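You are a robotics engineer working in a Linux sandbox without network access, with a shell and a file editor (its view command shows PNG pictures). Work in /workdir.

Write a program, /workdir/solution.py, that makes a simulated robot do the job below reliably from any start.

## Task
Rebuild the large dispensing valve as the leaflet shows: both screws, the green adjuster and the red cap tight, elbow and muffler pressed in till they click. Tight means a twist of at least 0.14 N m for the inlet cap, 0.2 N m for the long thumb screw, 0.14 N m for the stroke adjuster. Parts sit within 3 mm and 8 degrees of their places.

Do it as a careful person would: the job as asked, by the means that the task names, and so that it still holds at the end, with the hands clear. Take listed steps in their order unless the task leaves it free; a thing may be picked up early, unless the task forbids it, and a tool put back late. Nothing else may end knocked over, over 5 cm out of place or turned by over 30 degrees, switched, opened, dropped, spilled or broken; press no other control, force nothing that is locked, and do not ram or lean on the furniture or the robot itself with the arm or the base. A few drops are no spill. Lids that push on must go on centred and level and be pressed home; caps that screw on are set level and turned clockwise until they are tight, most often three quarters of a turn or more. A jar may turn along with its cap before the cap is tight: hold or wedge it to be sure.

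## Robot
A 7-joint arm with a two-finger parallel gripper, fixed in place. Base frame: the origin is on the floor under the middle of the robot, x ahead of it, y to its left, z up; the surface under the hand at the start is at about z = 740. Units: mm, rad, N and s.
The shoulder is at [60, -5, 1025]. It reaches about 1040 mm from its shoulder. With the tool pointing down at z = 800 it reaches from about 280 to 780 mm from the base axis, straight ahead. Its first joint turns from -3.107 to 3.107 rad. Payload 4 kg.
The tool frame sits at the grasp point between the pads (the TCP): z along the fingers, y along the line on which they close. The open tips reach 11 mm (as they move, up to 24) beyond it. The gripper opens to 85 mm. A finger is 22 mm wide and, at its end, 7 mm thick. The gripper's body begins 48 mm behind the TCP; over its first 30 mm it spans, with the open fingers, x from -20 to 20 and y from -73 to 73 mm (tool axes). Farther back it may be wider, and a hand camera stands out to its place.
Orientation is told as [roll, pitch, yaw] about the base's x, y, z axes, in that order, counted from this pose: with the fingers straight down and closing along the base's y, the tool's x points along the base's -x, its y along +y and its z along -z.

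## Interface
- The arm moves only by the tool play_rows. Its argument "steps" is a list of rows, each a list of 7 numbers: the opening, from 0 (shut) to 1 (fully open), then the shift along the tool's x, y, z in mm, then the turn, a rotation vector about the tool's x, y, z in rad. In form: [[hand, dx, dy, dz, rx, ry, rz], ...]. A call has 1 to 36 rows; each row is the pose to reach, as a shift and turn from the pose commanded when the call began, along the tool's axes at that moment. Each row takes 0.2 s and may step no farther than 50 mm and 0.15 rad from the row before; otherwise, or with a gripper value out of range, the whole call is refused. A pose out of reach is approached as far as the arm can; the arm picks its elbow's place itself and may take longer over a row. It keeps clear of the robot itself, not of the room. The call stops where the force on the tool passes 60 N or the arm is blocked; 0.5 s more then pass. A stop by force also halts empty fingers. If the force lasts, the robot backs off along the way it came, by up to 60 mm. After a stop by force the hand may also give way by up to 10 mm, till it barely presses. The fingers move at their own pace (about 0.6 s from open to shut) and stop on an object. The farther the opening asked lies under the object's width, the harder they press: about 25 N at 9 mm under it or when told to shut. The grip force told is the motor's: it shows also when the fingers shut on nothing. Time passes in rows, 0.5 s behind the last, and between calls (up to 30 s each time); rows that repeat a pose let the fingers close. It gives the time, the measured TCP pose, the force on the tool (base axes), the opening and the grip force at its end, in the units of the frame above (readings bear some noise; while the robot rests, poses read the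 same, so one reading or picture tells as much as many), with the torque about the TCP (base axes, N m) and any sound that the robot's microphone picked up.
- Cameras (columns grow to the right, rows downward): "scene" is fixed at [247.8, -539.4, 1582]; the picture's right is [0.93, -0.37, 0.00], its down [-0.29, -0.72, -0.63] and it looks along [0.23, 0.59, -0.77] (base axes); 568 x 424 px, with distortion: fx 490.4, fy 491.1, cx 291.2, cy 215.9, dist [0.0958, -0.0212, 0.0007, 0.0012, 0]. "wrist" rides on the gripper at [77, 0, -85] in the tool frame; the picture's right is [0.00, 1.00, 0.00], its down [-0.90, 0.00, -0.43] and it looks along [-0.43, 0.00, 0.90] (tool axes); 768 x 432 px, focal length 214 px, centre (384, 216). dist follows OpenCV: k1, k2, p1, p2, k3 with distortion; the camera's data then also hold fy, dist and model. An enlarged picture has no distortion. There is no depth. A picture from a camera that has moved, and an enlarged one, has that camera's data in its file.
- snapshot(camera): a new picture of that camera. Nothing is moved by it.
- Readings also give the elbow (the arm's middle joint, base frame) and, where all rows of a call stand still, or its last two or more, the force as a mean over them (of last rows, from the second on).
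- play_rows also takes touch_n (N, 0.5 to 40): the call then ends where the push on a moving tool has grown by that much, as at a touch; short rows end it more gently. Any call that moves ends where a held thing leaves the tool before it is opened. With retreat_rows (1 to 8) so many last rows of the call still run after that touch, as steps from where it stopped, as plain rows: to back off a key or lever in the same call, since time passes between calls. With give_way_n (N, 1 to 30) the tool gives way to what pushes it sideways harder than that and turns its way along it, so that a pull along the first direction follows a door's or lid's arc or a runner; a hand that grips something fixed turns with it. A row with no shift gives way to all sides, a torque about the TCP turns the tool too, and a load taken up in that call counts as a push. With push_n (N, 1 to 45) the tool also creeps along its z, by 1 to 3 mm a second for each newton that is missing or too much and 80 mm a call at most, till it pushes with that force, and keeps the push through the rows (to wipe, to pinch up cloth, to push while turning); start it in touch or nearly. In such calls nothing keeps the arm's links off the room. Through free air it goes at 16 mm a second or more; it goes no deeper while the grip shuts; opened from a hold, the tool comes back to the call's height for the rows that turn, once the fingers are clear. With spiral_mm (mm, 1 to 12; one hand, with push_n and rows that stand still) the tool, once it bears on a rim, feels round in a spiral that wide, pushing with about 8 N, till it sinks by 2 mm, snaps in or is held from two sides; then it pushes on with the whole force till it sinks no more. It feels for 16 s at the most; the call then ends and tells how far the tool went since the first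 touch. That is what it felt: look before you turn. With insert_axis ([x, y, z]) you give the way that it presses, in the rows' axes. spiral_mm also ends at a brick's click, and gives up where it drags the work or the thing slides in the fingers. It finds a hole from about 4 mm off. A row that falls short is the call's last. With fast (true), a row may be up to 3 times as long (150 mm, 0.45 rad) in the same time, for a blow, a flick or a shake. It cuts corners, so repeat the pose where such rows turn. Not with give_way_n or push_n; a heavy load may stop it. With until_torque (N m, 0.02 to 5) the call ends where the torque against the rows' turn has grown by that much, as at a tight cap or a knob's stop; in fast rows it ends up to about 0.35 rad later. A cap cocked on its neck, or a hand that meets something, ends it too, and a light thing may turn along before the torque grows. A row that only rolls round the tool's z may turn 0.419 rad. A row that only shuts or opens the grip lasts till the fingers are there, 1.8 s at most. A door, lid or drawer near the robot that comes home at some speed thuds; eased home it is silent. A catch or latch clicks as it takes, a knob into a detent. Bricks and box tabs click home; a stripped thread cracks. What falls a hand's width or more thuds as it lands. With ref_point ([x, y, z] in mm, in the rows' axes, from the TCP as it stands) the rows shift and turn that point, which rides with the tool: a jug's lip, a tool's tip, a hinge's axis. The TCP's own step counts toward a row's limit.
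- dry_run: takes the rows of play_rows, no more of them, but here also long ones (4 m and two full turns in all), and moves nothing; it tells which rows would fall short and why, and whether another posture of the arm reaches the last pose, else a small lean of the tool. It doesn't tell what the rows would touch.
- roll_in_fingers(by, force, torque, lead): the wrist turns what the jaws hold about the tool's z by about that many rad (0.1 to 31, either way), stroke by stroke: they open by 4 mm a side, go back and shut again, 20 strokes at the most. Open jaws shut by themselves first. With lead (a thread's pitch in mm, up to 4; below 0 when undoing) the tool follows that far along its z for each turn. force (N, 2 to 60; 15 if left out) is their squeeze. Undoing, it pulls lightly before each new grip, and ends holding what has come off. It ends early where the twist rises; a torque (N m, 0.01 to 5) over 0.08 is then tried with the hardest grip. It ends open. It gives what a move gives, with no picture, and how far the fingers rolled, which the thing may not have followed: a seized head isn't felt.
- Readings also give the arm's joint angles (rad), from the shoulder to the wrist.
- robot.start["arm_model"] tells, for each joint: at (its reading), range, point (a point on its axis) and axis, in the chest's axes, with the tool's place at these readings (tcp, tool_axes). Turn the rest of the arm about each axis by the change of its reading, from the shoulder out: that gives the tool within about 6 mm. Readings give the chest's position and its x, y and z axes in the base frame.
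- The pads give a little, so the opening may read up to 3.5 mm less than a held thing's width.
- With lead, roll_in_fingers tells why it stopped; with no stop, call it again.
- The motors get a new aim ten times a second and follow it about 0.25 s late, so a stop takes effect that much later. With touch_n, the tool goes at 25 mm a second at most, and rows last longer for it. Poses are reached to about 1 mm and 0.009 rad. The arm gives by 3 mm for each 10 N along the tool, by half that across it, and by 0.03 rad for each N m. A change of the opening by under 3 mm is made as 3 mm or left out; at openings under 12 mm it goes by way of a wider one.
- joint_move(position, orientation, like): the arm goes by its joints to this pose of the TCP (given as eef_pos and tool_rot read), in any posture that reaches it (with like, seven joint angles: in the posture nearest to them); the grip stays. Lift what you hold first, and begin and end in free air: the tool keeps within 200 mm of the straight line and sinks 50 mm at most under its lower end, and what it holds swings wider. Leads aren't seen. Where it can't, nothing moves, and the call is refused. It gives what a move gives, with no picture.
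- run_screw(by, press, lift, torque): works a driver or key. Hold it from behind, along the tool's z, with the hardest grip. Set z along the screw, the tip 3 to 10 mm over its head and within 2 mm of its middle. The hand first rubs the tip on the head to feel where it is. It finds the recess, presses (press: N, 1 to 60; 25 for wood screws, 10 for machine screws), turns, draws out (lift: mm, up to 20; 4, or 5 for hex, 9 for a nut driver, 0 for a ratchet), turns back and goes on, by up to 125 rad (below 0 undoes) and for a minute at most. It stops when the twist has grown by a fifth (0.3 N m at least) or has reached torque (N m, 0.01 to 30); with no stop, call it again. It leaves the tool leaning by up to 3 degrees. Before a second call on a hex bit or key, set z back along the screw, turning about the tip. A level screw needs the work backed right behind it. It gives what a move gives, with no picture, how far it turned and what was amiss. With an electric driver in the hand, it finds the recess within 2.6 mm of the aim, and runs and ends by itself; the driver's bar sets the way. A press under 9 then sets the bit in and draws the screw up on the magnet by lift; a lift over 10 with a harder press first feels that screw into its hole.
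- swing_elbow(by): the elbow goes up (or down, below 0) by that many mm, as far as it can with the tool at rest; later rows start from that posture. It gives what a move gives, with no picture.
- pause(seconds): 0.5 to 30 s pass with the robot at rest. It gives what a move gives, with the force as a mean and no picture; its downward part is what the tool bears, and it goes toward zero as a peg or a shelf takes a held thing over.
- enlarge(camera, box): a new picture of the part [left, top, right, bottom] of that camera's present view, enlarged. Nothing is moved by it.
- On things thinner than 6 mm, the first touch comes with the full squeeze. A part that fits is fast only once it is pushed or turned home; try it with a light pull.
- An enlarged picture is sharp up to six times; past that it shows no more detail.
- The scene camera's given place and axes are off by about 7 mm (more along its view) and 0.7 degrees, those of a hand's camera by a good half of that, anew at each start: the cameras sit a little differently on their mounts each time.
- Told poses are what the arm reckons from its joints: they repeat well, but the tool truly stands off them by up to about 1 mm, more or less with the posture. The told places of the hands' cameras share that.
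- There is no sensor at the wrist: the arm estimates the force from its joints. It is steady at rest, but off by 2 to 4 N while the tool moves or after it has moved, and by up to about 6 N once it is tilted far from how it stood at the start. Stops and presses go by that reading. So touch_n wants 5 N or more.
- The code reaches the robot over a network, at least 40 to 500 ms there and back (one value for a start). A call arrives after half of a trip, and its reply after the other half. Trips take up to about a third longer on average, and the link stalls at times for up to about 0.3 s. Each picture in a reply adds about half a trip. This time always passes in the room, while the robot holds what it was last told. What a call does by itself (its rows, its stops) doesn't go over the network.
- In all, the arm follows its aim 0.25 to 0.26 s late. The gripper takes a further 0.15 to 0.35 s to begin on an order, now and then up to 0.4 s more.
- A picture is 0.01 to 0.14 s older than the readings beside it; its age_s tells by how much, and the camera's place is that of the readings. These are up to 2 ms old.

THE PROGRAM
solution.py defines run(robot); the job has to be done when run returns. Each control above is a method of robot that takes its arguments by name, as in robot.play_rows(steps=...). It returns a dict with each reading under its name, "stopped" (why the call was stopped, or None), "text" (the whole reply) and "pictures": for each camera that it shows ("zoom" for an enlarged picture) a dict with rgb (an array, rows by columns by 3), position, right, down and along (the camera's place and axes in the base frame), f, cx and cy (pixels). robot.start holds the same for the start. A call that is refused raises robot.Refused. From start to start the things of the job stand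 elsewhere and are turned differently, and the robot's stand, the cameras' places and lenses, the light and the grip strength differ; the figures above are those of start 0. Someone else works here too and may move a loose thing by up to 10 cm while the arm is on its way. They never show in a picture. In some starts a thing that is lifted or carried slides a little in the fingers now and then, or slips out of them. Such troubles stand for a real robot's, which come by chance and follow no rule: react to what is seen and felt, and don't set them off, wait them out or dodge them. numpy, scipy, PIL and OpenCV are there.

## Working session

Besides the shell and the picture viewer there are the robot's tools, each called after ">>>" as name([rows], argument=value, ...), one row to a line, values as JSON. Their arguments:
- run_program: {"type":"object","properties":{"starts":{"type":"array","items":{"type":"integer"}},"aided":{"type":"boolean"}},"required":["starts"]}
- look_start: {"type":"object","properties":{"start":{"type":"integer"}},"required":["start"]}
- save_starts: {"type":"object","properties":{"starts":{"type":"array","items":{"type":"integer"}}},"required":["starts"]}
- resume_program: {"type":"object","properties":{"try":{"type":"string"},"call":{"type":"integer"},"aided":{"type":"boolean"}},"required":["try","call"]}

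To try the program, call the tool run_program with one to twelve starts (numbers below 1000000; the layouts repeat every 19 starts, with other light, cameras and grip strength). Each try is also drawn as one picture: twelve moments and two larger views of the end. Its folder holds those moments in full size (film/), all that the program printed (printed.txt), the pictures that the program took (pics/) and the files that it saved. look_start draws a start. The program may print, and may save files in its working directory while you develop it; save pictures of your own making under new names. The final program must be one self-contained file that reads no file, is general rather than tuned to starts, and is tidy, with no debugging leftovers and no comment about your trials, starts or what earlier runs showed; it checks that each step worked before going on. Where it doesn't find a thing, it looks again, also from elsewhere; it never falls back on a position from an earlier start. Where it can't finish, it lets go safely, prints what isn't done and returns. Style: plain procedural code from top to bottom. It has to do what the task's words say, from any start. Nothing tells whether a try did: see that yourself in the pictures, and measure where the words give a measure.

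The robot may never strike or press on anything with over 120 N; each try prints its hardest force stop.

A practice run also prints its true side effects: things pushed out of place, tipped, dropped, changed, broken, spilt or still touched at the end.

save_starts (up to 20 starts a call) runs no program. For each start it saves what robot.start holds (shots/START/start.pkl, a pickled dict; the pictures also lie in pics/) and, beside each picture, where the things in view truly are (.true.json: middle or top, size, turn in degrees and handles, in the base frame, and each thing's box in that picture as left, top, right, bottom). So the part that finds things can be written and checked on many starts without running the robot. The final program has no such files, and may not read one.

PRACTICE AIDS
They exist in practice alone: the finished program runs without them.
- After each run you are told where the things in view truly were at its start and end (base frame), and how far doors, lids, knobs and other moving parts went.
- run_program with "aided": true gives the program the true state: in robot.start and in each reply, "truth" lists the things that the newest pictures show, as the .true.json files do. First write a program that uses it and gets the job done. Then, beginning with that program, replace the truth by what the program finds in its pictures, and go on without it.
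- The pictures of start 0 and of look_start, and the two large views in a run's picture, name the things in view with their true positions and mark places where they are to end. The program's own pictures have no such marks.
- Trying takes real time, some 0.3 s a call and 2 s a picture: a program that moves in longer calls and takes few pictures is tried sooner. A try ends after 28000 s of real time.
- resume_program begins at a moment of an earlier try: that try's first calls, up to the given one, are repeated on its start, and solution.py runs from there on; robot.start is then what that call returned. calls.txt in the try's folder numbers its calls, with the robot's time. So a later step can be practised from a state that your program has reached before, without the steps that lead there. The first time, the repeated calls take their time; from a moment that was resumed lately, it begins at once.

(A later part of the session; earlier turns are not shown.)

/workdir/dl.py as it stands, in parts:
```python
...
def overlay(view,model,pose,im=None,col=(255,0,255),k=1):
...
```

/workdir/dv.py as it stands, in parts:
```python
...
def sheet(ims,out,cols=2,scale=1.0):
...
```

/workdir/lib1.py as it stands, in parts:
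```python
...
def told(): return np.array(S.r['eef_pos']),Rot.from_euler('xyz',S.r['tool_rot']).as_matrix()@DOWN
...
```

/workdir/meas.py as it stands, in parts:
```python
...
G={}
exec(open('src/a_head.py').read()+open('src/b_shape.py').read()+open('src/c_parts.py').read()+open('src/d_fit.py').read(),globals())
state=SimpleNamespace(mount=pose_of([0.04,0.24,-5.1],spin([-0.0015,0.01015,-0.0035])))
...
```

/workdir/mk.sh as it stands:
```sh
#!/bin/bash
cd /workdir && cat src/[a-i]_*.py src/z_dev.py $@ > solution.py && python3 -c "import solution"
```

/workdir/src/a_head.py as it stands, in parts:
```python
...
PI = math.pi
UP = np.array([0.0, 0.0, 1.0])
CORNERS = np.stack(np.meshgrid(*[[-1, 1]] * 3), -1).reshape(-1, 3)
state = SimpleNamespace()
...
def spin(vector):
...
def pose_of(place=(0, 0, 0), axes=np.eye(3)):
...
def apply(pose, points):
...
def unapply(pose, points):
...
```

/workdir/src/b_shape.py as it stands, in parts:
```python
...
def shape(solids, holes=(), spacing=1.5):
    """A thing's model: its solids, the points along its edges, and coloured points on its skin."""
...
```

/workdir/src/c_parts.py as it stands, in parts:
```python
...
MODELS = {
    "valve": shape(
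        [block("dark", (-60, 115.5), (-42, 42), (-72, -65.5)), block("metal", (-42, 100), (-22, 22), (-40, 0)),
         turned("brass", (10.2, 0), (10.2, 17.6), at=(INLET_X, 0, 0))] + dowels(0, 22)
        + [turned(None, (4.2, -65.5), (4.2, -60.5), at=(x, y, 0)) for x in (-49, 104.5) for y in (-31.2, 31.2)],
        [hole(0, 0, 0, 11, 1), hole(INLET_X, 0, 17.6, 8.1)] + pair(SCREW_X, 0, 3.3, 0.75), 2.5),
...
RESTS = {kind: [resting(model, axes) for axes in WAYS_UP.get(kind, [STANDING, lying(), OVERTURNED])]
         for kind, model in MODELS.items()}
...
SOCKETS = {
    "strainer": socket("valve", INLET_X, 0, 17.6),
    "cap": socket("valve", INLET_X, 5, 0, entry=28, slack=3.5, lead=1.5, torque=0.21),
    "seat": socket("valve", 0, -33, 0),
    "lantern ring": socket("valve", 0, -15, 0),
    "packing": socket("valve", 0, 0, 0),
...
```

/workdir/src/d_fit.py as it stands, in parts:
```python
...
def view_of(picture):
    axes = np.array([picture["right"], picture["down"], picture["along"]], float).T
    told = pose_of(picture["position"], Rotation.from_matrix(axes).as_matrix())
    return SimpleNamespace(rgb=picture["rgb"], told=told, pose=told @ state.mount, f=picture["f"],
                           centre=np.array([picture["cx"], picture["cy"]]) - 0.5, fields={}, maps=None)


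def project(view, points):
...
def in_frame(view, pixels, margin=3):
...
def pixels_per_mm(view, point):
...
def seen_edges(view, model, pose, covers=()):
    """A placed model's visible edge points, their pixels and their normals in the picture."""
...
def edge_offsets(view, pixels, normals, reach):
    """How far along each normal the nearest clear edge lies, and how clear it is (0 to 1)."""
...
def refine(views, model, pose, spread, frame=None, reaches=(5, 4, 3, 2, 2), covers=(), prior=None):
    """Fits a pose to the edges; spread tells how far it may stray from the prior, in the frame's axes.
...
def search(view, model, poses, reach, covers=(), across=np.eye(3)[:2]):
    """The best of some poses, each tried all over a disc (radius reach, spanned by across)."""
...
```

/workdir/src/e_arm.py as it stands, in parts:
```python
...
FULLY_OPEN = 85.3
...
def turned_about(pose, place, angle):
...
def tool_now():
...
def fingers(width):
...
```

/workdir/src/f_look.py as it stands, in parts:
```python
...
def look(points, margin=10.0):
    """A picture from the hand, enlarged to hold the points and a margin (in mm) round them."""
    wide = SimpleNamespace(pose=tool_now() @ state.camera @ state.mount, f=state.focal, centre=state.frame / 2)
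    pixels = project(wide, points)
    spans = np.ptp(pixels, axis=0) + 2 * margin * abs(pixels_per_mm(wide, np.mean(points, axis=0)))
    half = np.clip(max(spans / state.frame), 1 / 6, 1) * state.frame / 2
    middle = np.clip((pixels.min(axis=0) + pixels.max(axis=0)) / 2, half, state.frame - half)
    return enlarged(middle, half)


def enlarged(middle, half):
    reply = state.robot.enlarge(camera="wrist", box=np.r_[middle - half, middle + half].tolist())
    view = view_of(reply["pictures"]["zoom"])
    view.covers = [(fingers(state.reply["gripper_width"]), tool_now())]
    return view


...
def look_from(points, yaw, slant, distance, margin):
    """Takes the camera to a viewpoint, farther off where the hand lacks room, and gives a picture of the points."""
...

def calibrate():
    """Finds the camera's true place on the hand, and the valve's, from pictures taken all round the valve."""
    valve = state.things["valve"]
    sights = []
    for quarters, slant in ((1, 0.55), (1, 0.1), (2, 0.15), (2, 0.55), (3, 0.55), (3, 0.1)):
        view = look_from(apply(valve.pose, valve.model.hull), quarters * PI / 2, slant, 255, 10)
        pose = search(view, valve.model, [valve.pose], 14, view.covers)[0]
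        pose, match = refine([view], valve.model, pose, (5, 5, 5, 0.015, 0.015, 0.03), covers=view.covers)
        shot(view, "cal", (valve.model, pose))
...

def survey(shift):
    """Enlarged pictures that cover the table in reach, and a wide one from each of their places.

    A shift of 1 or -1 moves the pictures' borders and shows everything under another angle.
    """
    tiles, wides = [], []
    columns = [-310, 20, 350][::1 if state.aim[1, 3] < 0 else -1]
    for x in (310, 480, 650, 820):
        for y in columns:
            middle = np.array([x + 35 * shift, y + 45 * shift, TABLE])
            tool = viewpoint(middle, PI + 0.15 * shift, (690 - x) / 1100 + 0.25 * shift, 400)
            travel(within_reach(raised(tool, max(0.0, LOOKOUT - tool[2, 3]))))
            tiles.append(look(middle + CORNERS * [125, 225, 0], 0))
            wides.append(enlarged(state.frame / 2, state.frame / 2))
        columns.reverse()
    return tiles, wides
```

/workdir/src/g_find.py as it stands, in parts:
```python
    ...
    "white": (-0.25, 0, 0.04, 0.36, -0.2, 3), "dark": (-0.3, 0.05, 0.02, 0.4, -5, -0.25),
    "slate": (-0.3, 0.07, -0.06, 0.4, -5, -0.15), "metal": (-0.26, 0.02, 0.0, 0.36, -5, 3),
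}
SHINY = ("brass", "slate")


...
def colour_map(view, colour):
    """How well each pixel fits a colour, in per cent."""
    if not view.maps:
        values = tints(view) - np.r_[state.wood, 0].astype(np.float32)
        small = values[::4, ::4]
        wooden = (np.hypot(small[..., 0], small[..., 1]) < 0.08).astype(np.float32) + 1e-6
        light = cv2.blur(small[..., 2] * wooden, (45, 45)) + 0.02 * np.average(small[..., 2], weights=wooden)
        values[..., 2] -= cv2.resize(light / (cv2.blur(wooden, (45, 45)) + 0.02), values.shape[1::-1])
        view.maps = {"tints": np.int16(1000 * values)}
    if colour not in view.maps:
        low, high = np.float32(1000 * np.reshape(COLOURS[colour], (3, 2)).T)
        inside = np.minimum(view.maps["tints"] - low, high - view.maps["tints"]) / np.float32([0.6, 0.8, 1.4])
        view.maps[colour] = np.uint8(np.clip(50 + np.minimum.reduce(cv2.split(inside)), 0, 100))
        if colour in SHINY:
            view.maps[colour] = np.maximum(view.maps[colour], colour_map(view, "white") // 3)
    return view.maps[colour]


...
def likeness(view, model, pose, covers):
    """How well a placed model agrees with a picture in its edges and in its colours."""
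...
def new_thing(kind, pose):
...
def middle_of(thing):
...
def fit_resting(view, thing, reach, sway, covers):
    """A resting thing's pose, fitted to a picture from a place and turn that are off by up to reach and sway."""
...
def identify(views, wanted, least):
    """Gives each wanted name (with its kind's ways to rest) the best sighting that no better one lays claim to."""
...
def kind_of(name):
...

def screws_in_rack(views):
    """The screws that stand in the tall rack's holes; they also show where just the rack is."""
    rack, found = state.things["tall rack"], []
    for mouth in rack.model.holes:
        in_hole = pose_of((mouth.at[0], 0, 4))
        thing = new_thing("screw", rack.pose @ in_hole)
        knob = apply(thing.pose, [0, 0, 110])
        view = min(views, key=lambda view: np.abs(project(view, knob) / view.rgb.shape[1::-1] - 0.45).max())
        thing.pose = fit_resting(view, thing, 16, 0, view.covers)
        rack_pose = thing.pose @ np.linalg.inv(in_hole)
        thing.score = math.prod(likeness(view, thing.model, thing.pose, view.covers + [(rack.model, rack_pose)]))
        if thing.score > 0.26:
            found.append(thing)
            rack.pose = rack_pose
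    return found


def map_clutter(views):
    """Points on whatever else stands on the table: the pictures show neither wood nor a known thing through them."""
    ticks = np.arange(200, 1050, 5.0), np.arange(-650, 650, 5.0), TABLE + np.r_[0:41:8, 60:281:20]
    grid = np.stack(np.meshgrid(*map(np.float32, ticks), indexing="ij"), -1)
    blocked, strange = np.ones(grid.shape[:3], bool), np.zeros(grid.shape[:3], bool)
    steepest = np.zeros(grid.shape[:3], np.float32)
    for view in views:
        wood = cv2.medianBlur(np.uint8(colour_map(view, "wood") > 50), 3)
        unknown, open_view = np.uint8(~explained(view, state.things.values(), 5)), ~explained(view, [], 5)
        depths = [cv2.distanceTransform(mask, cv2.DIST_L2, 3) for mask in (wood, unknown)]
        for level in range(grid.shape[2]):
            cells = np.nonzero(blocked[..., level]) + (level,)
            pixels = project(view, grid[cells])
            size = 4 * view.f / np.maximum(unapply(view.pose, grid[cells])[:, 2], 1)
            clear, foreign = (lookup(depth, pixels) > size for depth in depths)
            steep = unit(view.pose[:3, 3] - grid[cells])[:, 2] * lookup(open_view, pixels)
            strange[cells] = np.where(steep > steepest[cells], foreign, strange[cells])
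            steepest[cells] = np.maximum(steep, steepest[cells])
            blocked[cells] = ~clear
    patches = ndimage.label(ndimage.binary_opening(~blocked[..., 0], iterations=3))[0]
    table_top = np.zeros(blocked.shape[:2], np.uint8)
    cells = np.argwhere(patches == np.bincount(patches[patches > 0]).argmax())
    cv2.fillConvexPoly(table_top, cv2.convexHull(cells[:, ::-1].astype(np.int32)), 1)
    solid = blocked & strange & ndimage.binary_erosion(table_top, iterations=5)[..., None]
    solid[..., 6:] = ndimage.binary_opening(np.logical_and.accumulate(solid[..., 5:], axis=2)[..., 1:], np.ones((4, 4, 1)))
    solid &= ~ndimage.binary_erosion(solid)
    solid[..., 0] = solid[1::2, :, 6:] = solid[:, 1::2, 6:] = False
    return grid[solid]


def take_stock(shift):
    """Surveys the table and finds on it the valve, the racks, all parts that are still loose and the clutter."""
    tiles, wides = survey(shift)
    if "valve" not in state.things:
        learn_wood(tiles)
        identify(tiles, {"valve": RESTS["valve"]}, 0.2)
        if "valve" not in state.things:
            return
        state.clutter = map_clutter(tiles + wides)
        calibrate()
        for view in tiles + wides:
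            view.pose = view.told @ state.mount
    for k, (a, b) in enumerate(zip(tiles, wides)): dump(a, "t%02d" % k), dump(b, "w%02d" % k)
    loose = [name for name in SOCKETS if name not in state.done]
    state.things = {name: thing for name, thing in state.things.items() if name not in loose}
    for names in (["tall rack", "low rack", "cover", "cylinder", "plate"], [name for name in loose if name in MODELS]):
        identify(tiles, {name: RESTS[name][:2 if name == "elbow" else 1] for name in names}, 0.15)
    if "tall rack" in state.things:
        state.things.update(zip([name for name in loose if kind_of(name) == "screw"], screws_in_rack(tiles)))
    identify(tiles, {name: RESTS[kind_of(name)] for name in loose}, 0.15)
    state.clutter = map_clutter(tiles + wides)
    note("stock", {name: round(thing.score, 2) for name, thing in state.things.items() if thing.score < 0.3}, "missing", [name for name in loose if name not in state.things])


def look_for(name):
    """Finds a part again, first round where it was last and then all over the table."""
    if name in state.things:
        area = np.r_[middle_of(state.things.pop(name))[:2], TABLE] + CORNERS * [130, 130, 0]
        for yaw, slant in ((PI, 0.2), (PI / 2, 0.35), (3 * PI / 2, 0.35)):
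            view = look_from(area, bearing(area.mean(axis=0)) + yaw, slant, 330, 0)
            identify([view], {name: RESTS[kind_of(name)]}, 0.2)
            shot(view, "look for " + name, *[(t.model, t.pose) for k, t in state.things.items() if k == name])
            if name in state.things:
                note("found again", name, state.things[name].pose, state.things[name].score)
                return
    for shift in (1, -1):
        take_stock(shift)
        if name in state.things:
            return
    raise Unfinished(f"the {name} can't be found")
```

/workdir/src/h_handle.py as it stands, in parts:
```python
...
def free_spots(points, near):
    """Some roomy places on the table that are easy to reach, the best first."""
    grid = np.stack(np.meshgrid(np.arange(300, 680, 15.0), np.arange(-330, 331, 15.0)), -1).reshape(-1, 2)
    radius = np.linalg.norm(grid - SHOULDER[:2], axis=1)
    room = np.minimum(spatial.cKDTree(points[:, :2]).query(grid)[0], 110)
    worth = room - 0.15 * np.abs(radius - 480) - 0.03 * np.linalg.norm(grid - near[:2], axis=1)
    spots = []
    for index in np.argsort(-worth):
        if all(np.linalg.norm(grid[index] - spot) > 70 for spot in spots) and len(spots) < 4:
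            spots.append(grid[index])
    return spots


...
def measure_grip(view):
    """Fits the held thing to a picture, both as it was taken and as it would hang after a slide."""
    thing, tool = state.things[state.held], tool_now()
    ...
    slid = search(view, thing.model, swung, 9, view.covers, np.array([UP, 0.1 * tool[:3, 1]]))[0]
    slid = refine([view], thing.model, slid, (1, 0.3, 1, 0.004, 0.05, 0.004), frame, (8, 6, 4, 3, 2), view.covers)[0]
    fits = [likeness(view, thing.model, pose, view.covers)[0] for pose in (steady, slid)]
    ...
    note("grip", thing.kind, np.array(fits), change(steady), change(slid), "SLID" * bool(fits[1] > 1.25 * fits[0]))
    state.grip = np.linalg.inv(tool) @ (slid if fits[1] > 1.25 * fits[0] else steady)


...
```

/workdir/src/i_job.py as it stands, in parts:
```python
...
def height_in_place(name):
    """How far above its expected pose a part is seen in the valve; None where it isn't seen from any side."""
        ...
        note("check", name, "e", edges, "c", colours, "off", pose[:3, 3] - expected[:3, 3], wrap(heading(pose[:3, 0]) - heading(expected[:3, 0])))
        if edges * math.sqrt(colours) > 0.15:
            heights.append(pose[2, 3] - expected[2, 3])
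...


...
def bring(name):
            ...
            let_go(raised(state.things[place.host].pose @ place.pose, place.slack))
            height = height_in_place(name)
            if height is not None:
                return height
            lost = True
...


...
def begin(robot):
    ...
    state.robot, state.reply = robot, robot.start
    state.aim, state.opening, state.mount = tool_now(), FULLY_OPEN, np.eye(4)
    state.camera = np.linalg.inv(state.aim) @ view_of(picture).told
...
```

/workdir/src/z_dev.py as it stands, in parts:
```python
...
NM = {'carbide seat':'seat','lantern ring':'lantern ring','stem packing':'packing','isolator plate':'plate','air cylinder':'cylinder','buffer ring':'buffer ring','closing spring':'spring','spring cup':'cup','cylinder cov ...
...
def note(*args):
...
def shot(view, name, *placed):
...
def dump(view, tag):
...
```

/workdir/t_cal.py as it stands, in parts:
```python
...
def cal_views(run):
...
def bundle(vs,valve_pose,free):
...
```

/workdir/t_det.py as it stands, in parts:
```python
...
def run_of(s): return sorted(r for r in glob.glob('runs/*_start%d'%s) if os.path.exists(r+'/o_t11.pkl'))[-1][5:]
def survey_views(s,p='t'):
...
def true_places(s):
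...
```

```bash
cd /workdir
python3 - <<'E'
p='src/d_fit.py'; s=open(p).read()
s=s.replace('''    return SimpleNamespace(rgb=picture["rgb"], told=told, pose=told @ state.mount, f=picture["f"],
                           centre=np.array([picture["cx"], picture["cy"]]) - 0.5, fields={}, maps=None)''',
'''    return corrected(SimpleNamespace(rgb=picture["rgb"], told=told, told_f=picture["f"], fields={}, maps=None,
                                     centre=np.array([picture["cx"], picture["cy"]]) - 0.5))


def corrected(view):
    """Gives a view the camera's true place on the hand and its true focal length, as far as they are known."""
    view.pose, view.f = view.told @ state.mount, view.told_f * state.lens
    return view''')
open(p,'w').write(s)
p='src/f_look.py'; s=open(p).read()
s=s.replace("f=state.focal, centre","f=state.focal * state.lens, centre")
s=s.replace('''    view.covers = [(fingers(state.reply["gripper_width"]), tool_now())]
''','''    view.covers = [(fingers(state.reply["gripper_width"]), tool_now())]
    view.truth = reply.get("truth")
''')
a=s.index('def calibrate'); b=s.index('def survey')
s=s[:a]+'''def sight_valve(view, valve):
    """Points on the valve's edges (in its frame), where a picture shows them, their normals and weights; or None."""
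    tried = []
    for lens in np.linspace(0.95, 1.05, 9):
        view.f = view.told_f * lens
        tried.append(search(view, valve.model, [valve.pose], 16, view.covers) + (view.f,))
    pose, _, view.f = max(tried, key=lambda result: result[1])
    pose, match = refine([view], valve.model, pose, (8, 8, 12, 0.03, 0.03, 0.03), None, (5, 4, 3, 3, 2, 2), view.covers)
    points, pixels, normals = seen_edges(view, valve.model, pose, view.covers)
    offsets, clear = edge_offsets(view, pixels, normals, 2)
    weights = clear / (1 + (1.25 * offsets) ** 2) ** 2
    shot(view, "cal", (valve.model, pose))
    note("cal", match, pose, view.f / view.told_f)
    if match < 0.4:
        return None
    return view, unapply(pose, points), pixels + offsets[:, None] * normals, normals, weights / weights.sum()


def calibrate(valve):
    """Finds the camera's true place and focal length, and the valve's place, from all round it; tells whether it did."""
    sights = []
    for quarters, slant, distance in ((1, 0.6, 300), (1, 0.1, 180), (2, 0.1, 330), (2, 0.55, 210), (3, 0.6, 300), (3, 0.1, 180)):
        view = look_from(apply(valve.pose, valve.model.hull), quarters * PI / 2, slant, distance, 10)
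        sights.append(sight_valve(view, valve))
    sights, rough = [sight for sight in sights if sight], valve.pose

    def misfit(x):
        state.mount, state.lens = pose_of(x[:3], spin(x[3:6])), 1 + x[6]
        valve.pose = turned_about(pose_of(x[7:10]) @ rough, rough[:3, 3], x[10])
        misses = [x / [4, 4, 4, 0.01, 0.01, 0.01, 0.03, 20, 20, 1, 0.1]]
        for view, points, pixels, normals, weights in sights:
            off = ((project(corrected(view), apply(valve.pose, points)) - pixels) * normals).sum(axis=1)
            misses.append(off / pixels_per_mm(view, rough[:3, 3]) * np.sqrt(60 * weights))
        return np.concatenate(misses)

    if len(sights) >= 4:
        misfit(optimize.least_squares(misfit, np.zeros(11), x_scale="jac").x)
    note("mount", state.mount, "lens %.3f" % state.lens, "valve", valve.pose, len(sights))
    return len(sights) >= 4


'''+s[b:]
open(p,'w').write(s)
p='src/g_find.py'; s=open(p).read()
s=s.replace('''        identify(tiles, {"valve": RESTS["valve"]}, 0.2)
        if "valve" not in state.things:
            return
        state.clutter = map_clutter(tiles + wides)
        calibrate()
        for view in tiles + wides:
            view.pose = view.told @ state.mount
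''','''        identify(tiles, {"valve": RESTS["valve"]}, 0.1)
        map_room(tiles + wides)
        if "valve" not in state.things or not calibrate(state.things["valve"]):
            state.things = {}
            return
        for view in tiles + wides:
            corrected(view)
''')
s=s.replace("    state.clutter = map_clutter(tiles + wides)\n","    map_room(tiles + wides)\n")
s=s.replace('''def map_clutter(views):
    """Points on whatever else stands on the table: the pictures show neither wood nor a known thing through them."""''',
'''def map_room(views):
    """Maps the table's top and the clutter on it: points through which neither wood nor a known thing shows."""''')
s=s.replace('''    return grid[solid]
''','''    state.clutter = grid[solid]
    state.table_top = grid[::3, ::3, 0, :2][ndimage.binary_erosion(table_top, iterations=12)[::3, ::3]]
''')
open(p,'w').write(s)
p='src/i_job.py'; s=open(p).read()
s=s.replace("state.aim, state.opening, state.mount = tool_now(), FULLY_OPEN, np.eye(4)","state.aim, state.opening, state.mount, state.lens = tool_now(), FULLY_OPEN, np.eye(4), 1.0")
open(p,'w').write(s)
p='src/h_handle.py'; s=open(p).read()
s=s.replace('''    grid = np.stack(np.meshgrid(np.arange(300, 680, 15.0), np.arange(-330, 331, 15.0)), -1).reshape(-1, 2)
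''','''    grid = state.table_top
''')
open(p,'w').write(s)
E
python3 - <<'E'
import pickle
d=pickle.load(open('/workdir/shots/0/start.pkl','rb')); print(d.keys())
import json; print(json.load(open('/workdir/shots/0/pics/000_scene.true.json'))['things'][:2])
E
cat > t_room.py <<'E'
# rebuilds v/room_S.pkl for layouts from survey data (with offline lens calibration)
from t_true import *
from t_cal import cal_views,bundle
def build(s):
    run=run_of(s); vs=survey_views(s); ws=survey_views(s,'w'); cv=cal_views(run)
    if cv:
        p0=pose_of(np.r_[np.mean([v.placed[0][:2,3] for v in cv],0),812],spin(PI/2*UP))
        x,rms,info,(m,p)=bundle(cv,p0,'fz')
        for v in vs+ws: v.pose=v.told@m; v.f*=1+x[10]
        state.things={'valve':new_thing('valve',p)}; state.things['valve'].score=1
    else:
        x=np.zeros(13); state.things={}; identify(vs,{'valve':RESTS['valve']},0.1)
    for names in (["tall rack", "low rack", "cover", "cylinder", "plate"], [name for name in SOCKETS if name in MODELS]):
        identify(vs, {name: RESTS[name][:2 if name == "elbow" else 1] for name in names}, 0.15)
    state.things.update(zip(['first screw','second screw'], screws_in_rack(vs)))
    identify(vs,{n:RESTS[kind_of(n)] for n in SOCKETS},0.15)
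    map_room(vs+ws); T=true_places(s)
    bad=[k for k,t in state.things.items() if k in T and min(np.linalg.norm(middle_of(t)[:2]-c) for c in T[k])>22]
    print(s,'L',s%19,'lens %.3f z %.1f'%(x[10],state.things['valve'].pose[2,3]),{k:round(t.score,2) for k,t in state.things.items() if t.score<.3},'missing',[n for n in SOCKETS if n not in state.things],'wrong',bad,flush=True)
    pickle.dump(({k:(t.kind,t.pose) for k,t in state.things.items()},state.clutter,state.table_top),open('v/room_%d.pkl'%(s%19),'wb'))
if __name__=='__main__':
    for s in map(int,sys.argv[1].split(',')): build(s)
E
./mk.sh; rm v/room_*.pkl; (python3 t_room.py 19,20,21,22,23,24,25,26,27,28 > v/a.txt 2>&1 &  python3 t_room.py 29,30,31,32,33,34,35,36,37 > v/b.txt 2>&1; wait); cat v/a.txt v/b.txt
```

```text
dict_keys(['stopped', 'text', 'time_s', 'eef_pos', 'tool_rot', 'contact_force', 'ft_torque', 'gripper_width', 'finger_force', 'joint angles', 'elbow', 'chest position', 'chest axes', 'pictures', 'arm_model'])
[{'name': 'carbide seat', 'centre': [512.0, 265.0, 749.0], 'size': [21.0, 21.0, 18.0], 'yaw': -171.0, 'tilt': 0, 'foot_top_z': [740.0, 758.0], 'box': [259, 155, 268, 166]}, {'name': 'lantern ring', 'centre': [531.0, -117.0, 747.0], 'size': [21.0, 21.0, 15.0], 'yaw': -157.0, 'tilt': 0, 'foot_top_z': [740.0, 755.0], 'box': [334, 280, 346, 293]}]
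19 L 0 lens 0.004 z 812.9 {} missing [] wrong []
20 L 1 lens 0.006 z 812.6 {'strainer': 0.3} missing [] wrong []
21 L 2 lens 0.008 z 813.1 {'piston': 0.28} missing [] wrong []
22 L 3 lens -0.045 z 827.2 {'low rack': 0.23, 'cylinder': 0.23, 'first screw': 0.19} missing ['piston', 'cover', 'second screw'] wrong ['valve', 'tall rack', 'low rack']
23 L 4 lens 0.005 z 813.1 {'piston': 0.28} missing [] wrong []
Traceback (most recent call last):
  File "/workdir/t_room.py", line 22, in <module>
    for s in map(int,sys.argv[1].split(',')): build(s)
                                              ~~~~~^^^
  File "/workdir/t_room.py", line 15, in build
    state.things.update(zip(['first screw','second screw'], screws_in_rack(vs)))
                                                            ~~~~~~~~~~~~~~^^^^
  File "<string>", line 1006, in screws_in_rack
KeyError: 'tall rack'
29 L 10 lens -0.002 z 812.7 {'piston': 0.3, 'strainer': 0.21} missing [] wrong []
30 L 11 lens 0.019 z 812.5 {'piston': 0.23, 'second screw': 0.29} missing [] wrong []
31 L 12 lens 0.001 z 812.2 {'piston': 0.28} missing [] wrong []
32 L 13 lens 0.027 z 813.4 {} missing [] wrong []
33 L 14 lens -0.021 z 813.3 {} missing ['strainer', 'cap', 'seat'] wrong []
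34 L 15 lens 0.015 z 813.0 {} missing ['cup'] wrong []
35 L 16 lens -0.000 z 813.0 {'second screw': 0.2} missing [] wrong []
36 L 17 lens 0.004 z 813.6 {} missing [] wrong []
37 L 18 lens 0.010 z 813.4 {'tall rack': 0.28} missing [] wrong []
```

```bash
cd /workdir; python3 t_room.py 25,26,27,28 & python3 - <<'E'
from t_room import *
ims=[]
for s in (35,30):
    vs=survey_views(s); T,C,top=pickle.load(open('v/room_%d.pkl'%(s%19),'rb')); state.things={k:new_thing(*v) for k,v in T.items()}
    print(s,[state.things[k].pose[:3,3].round() for k in ('first screw','second screw','tall rack')])
    rack=state.things['tall rack']
    for mouth in rack.model.holes[::2]:
        thing = new_thing("screw", rack.pose @ pose_of((mouth.at[0], 0, 4)))
        knob = apply(thing.pose, [0, 0, 110])
        view = min(vs, key=lambda view: np.abs(project(view, knob) / view.rgb.shape[1::-1] - 0.45).max())
        p0=thing.pose; thing.pose = fit_resting(view, thing, 16, 0, view.covers)
        print(likeness(view, thing.model, thing.pose, view.covers+[(rack.model,rack.pose)]),(thing.pose-p0)[:3,3])
        ims.append(overlay(view,thing.model,thing.pose))
vs=survey_views(34)
ims+=[v.rgb for v in vs if in_frame(v,project(v,np.array([455,396,745.])),-10)]
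sheet(ims,'v/o.png',2,.9)
E
wait
```

```text
35 [array([ 718., -262.,  744.]), array([ 735., -475.,  743.]), array([ 718., -200.,  740.])]
(0.15110808016732757, 0.26961966604823745) [4.28665411e+00 1.33833564e+01 7.91226284e-09]
(0.5668546778805892, 0.9495833333333334) [-4.79645365e-02 -2.03292032e-01 -1.14472414e-08]
30 [array([ 618., -261.,  744.]), array([ 598., -194.,  743.]), array([ 618., -199.,  740.])]
(0.4891461058003412, 0.7124203821656052) [-6.38025842e-01  1.09684336e+00 -4.02528713e-08]
(0.552484738210992, 0.9564315352697096) [-2.04291909e-03  4.46798858e-02  1.96699830e-07]
25 L 6 lens 0.004 z 813.0 {'elbow': 0.3, 'piston': 0.24} missing [] wrong []
26 L 7 lens -0.002 z 812.7 {'piston': 0.26} missing [] wrong []
27 L 8 lens -0.006 z 813.3 {} missing [] wrong []
28 L 9 lens -0.016 z 813.0 {} missing [] wrong []
```

View /workdir/v/o.png

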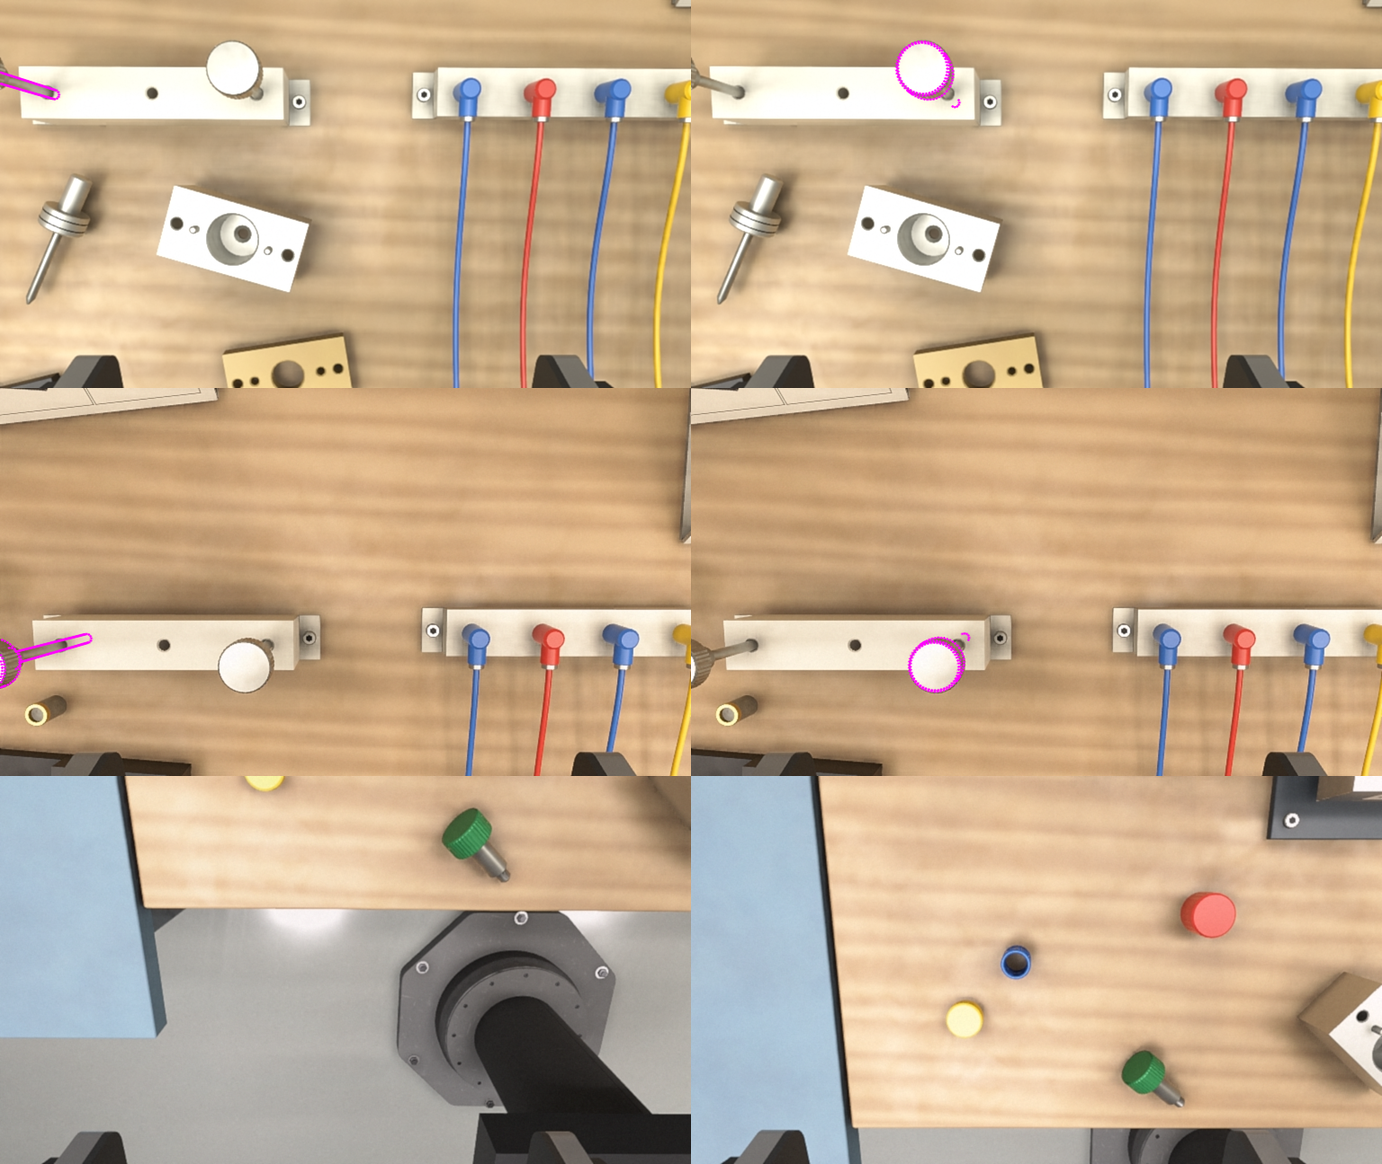

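```bash
cd /workdir; python3 - <<'E'
from t_room import *
for s,p in ((34,(455,396)),(35,(446,363)),(32,(649,229)),(30,(537,395)),(29,(361,283))):
  vs=survey_views(s)
  for v in vs:
    px=project(v,np.array([*p,751.]))
    if in_frame(v,px,5):
        colour_map(v,'wood'); u,w=px.astype(int); print(s,v.rgb[w,u],v.maps['tints'][w,u],state.wood.round(2),colour_map(v,'yellow')[w,u],colour_map(v,'wood')[w,u], v.rgb[w,u+30])
E
```

```text
34 [253 248 205] [-145   18  179] [ 0.17 -0.21] 0 0 [214 179 145]
35 [255 249 141] [-126 -307  198] [ 0.15 -0.25] 100 0 [184 154 118]
35 [255 255 207] [-150   43  172] [ 0.15 -0.25] 0 0 [232 200 161]
32 [254 231 124] [ -78 -373  346] [ 0.17 -0.23] 100 0 [211 174  92]
32 [254 222 105] [ -38 -501  325] [ 0.17 -0.23] 100 0 [129 103  78]
30 [255 245 137] [-157 -294  303] [ 0.2  -0.27] 100 0 [168 134  99]
30 [238 227 137] [-151 -218  323] [ 0.2  -0.27] 100 0 [164 135 101]
29 [254 223 107] [ -86 -469  256] [ 0.21 -0.24] 100 0 [185 147 114]
29 [253 227 107] [-107 -471  255] [ 0.21 -0.24] 100 0 [198 155 119]
```

```bash
cd /workdir; python3 - <<'E'
p='src/g_find.py'; s=open(p).read()
s=s.replace('''"metal": (-0.26, 0.02, 0.0, 0.36, -5, 3),
}
SHINY = ("brass", "slate")''','''"metal": (-0.26, 0.02, 0.0, 0.36, -5, 3),
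    "cream": (-0.25, -0.08, -0.25, 0.1, 0.05, 3),
}
IN_GLARE = {"brass": "white", "slate": "white", "yellow": "cream"}''')
s=s.replace('''        if colour in SHINY:
            view.maps[colour] = np.maximum(view.maps[colour], colour_map(view, "white") // 3)''','''        if colour in IN_GLARE:
            view.maps[colour] = np.maximum(view.maps[colour], np.uint8(0.4 * colour_map(view, IN_GLARE[colour])))''')
a=s.index('def screws_in_rack'); b=s.index('def map_room')
s=s[:a]+'''def screws_in_rack():
    """The screws that stand in the tall rack's holes; they also show where just the rack is."""
    rack, found = state.things["tall rack"], []
    view = look_from(apply(rack.pose, CORNERS * [80, 15, 60] + 60 * UP), PI, 0.45, 270, 15)
    for mouth in rack.model.holes:
        in_hole = pose_of((mouth.at[0], 0, 4))
        thing = new_thing("screw", rack.pose @ in_hole)
        thing.pose = fit_resting(view, thing, 16, 0, view.covers)
        rack_pose = thing.pose @ np.linalg.inv(in_hole)
        thing.score = math.prod(likeness(view, thing.model, thing.pose, view.covers + [(rack.model, rack_pose)]))
        note("screw in rack", thing.score, thing.pose[:3, 3] - rack.pose[:3, 3])
        if thing.score > 0.3:
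            found.append(thing)
            rack.pose = rack_pose
    shot(view, "rack", *[(thing.model, thing.pose) for thing in found], (rack.model, rack.pose))
    return found


'''+s[b:]
s=s.replace("screws_in_rack(tiles)))","screws_in_rack()))")
s=s.replace('''    identify(tiles, {name: RESTS[kind_of(name)] for name in loose}, 0.15)
''','''    identify(tiles, {name: RESTS[kind_of(name)] for name in loose}, 0.3)
''')
s=s.replace('''    for k, (a, b) in enumerate(zip(tiles, wides)): dump(a, "t%02d" % k), dump(b, "w%02d" % k)''','''    for k, (a, b) in enumerate(zip(tiles, wides) if shift == 0 else ()): dump(a, "t%02d" % k), dump(b, "w%02d" % k)''')
s=s.replace("identify([view], {name: RESTS[kind_of(name)]}, 0.2)","identify([view], {name: RESTS[kind_of(name)]}, 0.25)")
open(p,'w').write(s)

p='src/i_job.py'; s=open(p).read()
s=s.replace('''        if edges * math.sqrt(colours) > 0.15:''','''        if edges * math.sqrt(colours) > 0.22:''')
s=s.replace('''            height = height_in_place(name)
            if height is not None:
                return height''','''            height = 0.0 if name == "seat" else height_in_place(name)
            if height is not None:
                return height''')
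open(p,'w').write(s)
p='src/h_handle.py'; s=open(p).read()
s=s.replace('''    state.grip = np.linalg.inv(tool) @ (slid''','''    true_note(view, thing, taken)
    state.grip = np.linalg.inv(tool) @ (slid''')
s=s.replace("(1, 0.3, 1, 0.004, 0.05, 0.004)","(0.2, 0.3, 1, 0.004, 0.05, 0.004)")
open(p,'w').write(s)
open('src/z_dev.py','a').write('''def true_note(view, thing, pose):
    mid = apply(pose, (thing.model.hull.min(0) + thing.model.hull.max(0)) / 2)
    near = [t for t in view.truth or [] if NM.get(t['name']) == thing.kind and np.linalg.norm(t['centre'] - mid) < 40]
    for t in near: note('   truth', thing.kind, np.array(t['centre']) - mid, 'tilt', t['tilt'], 'yaw', t['yaw'])
''')
E
./mk.sh
```

```text
(no output)
```

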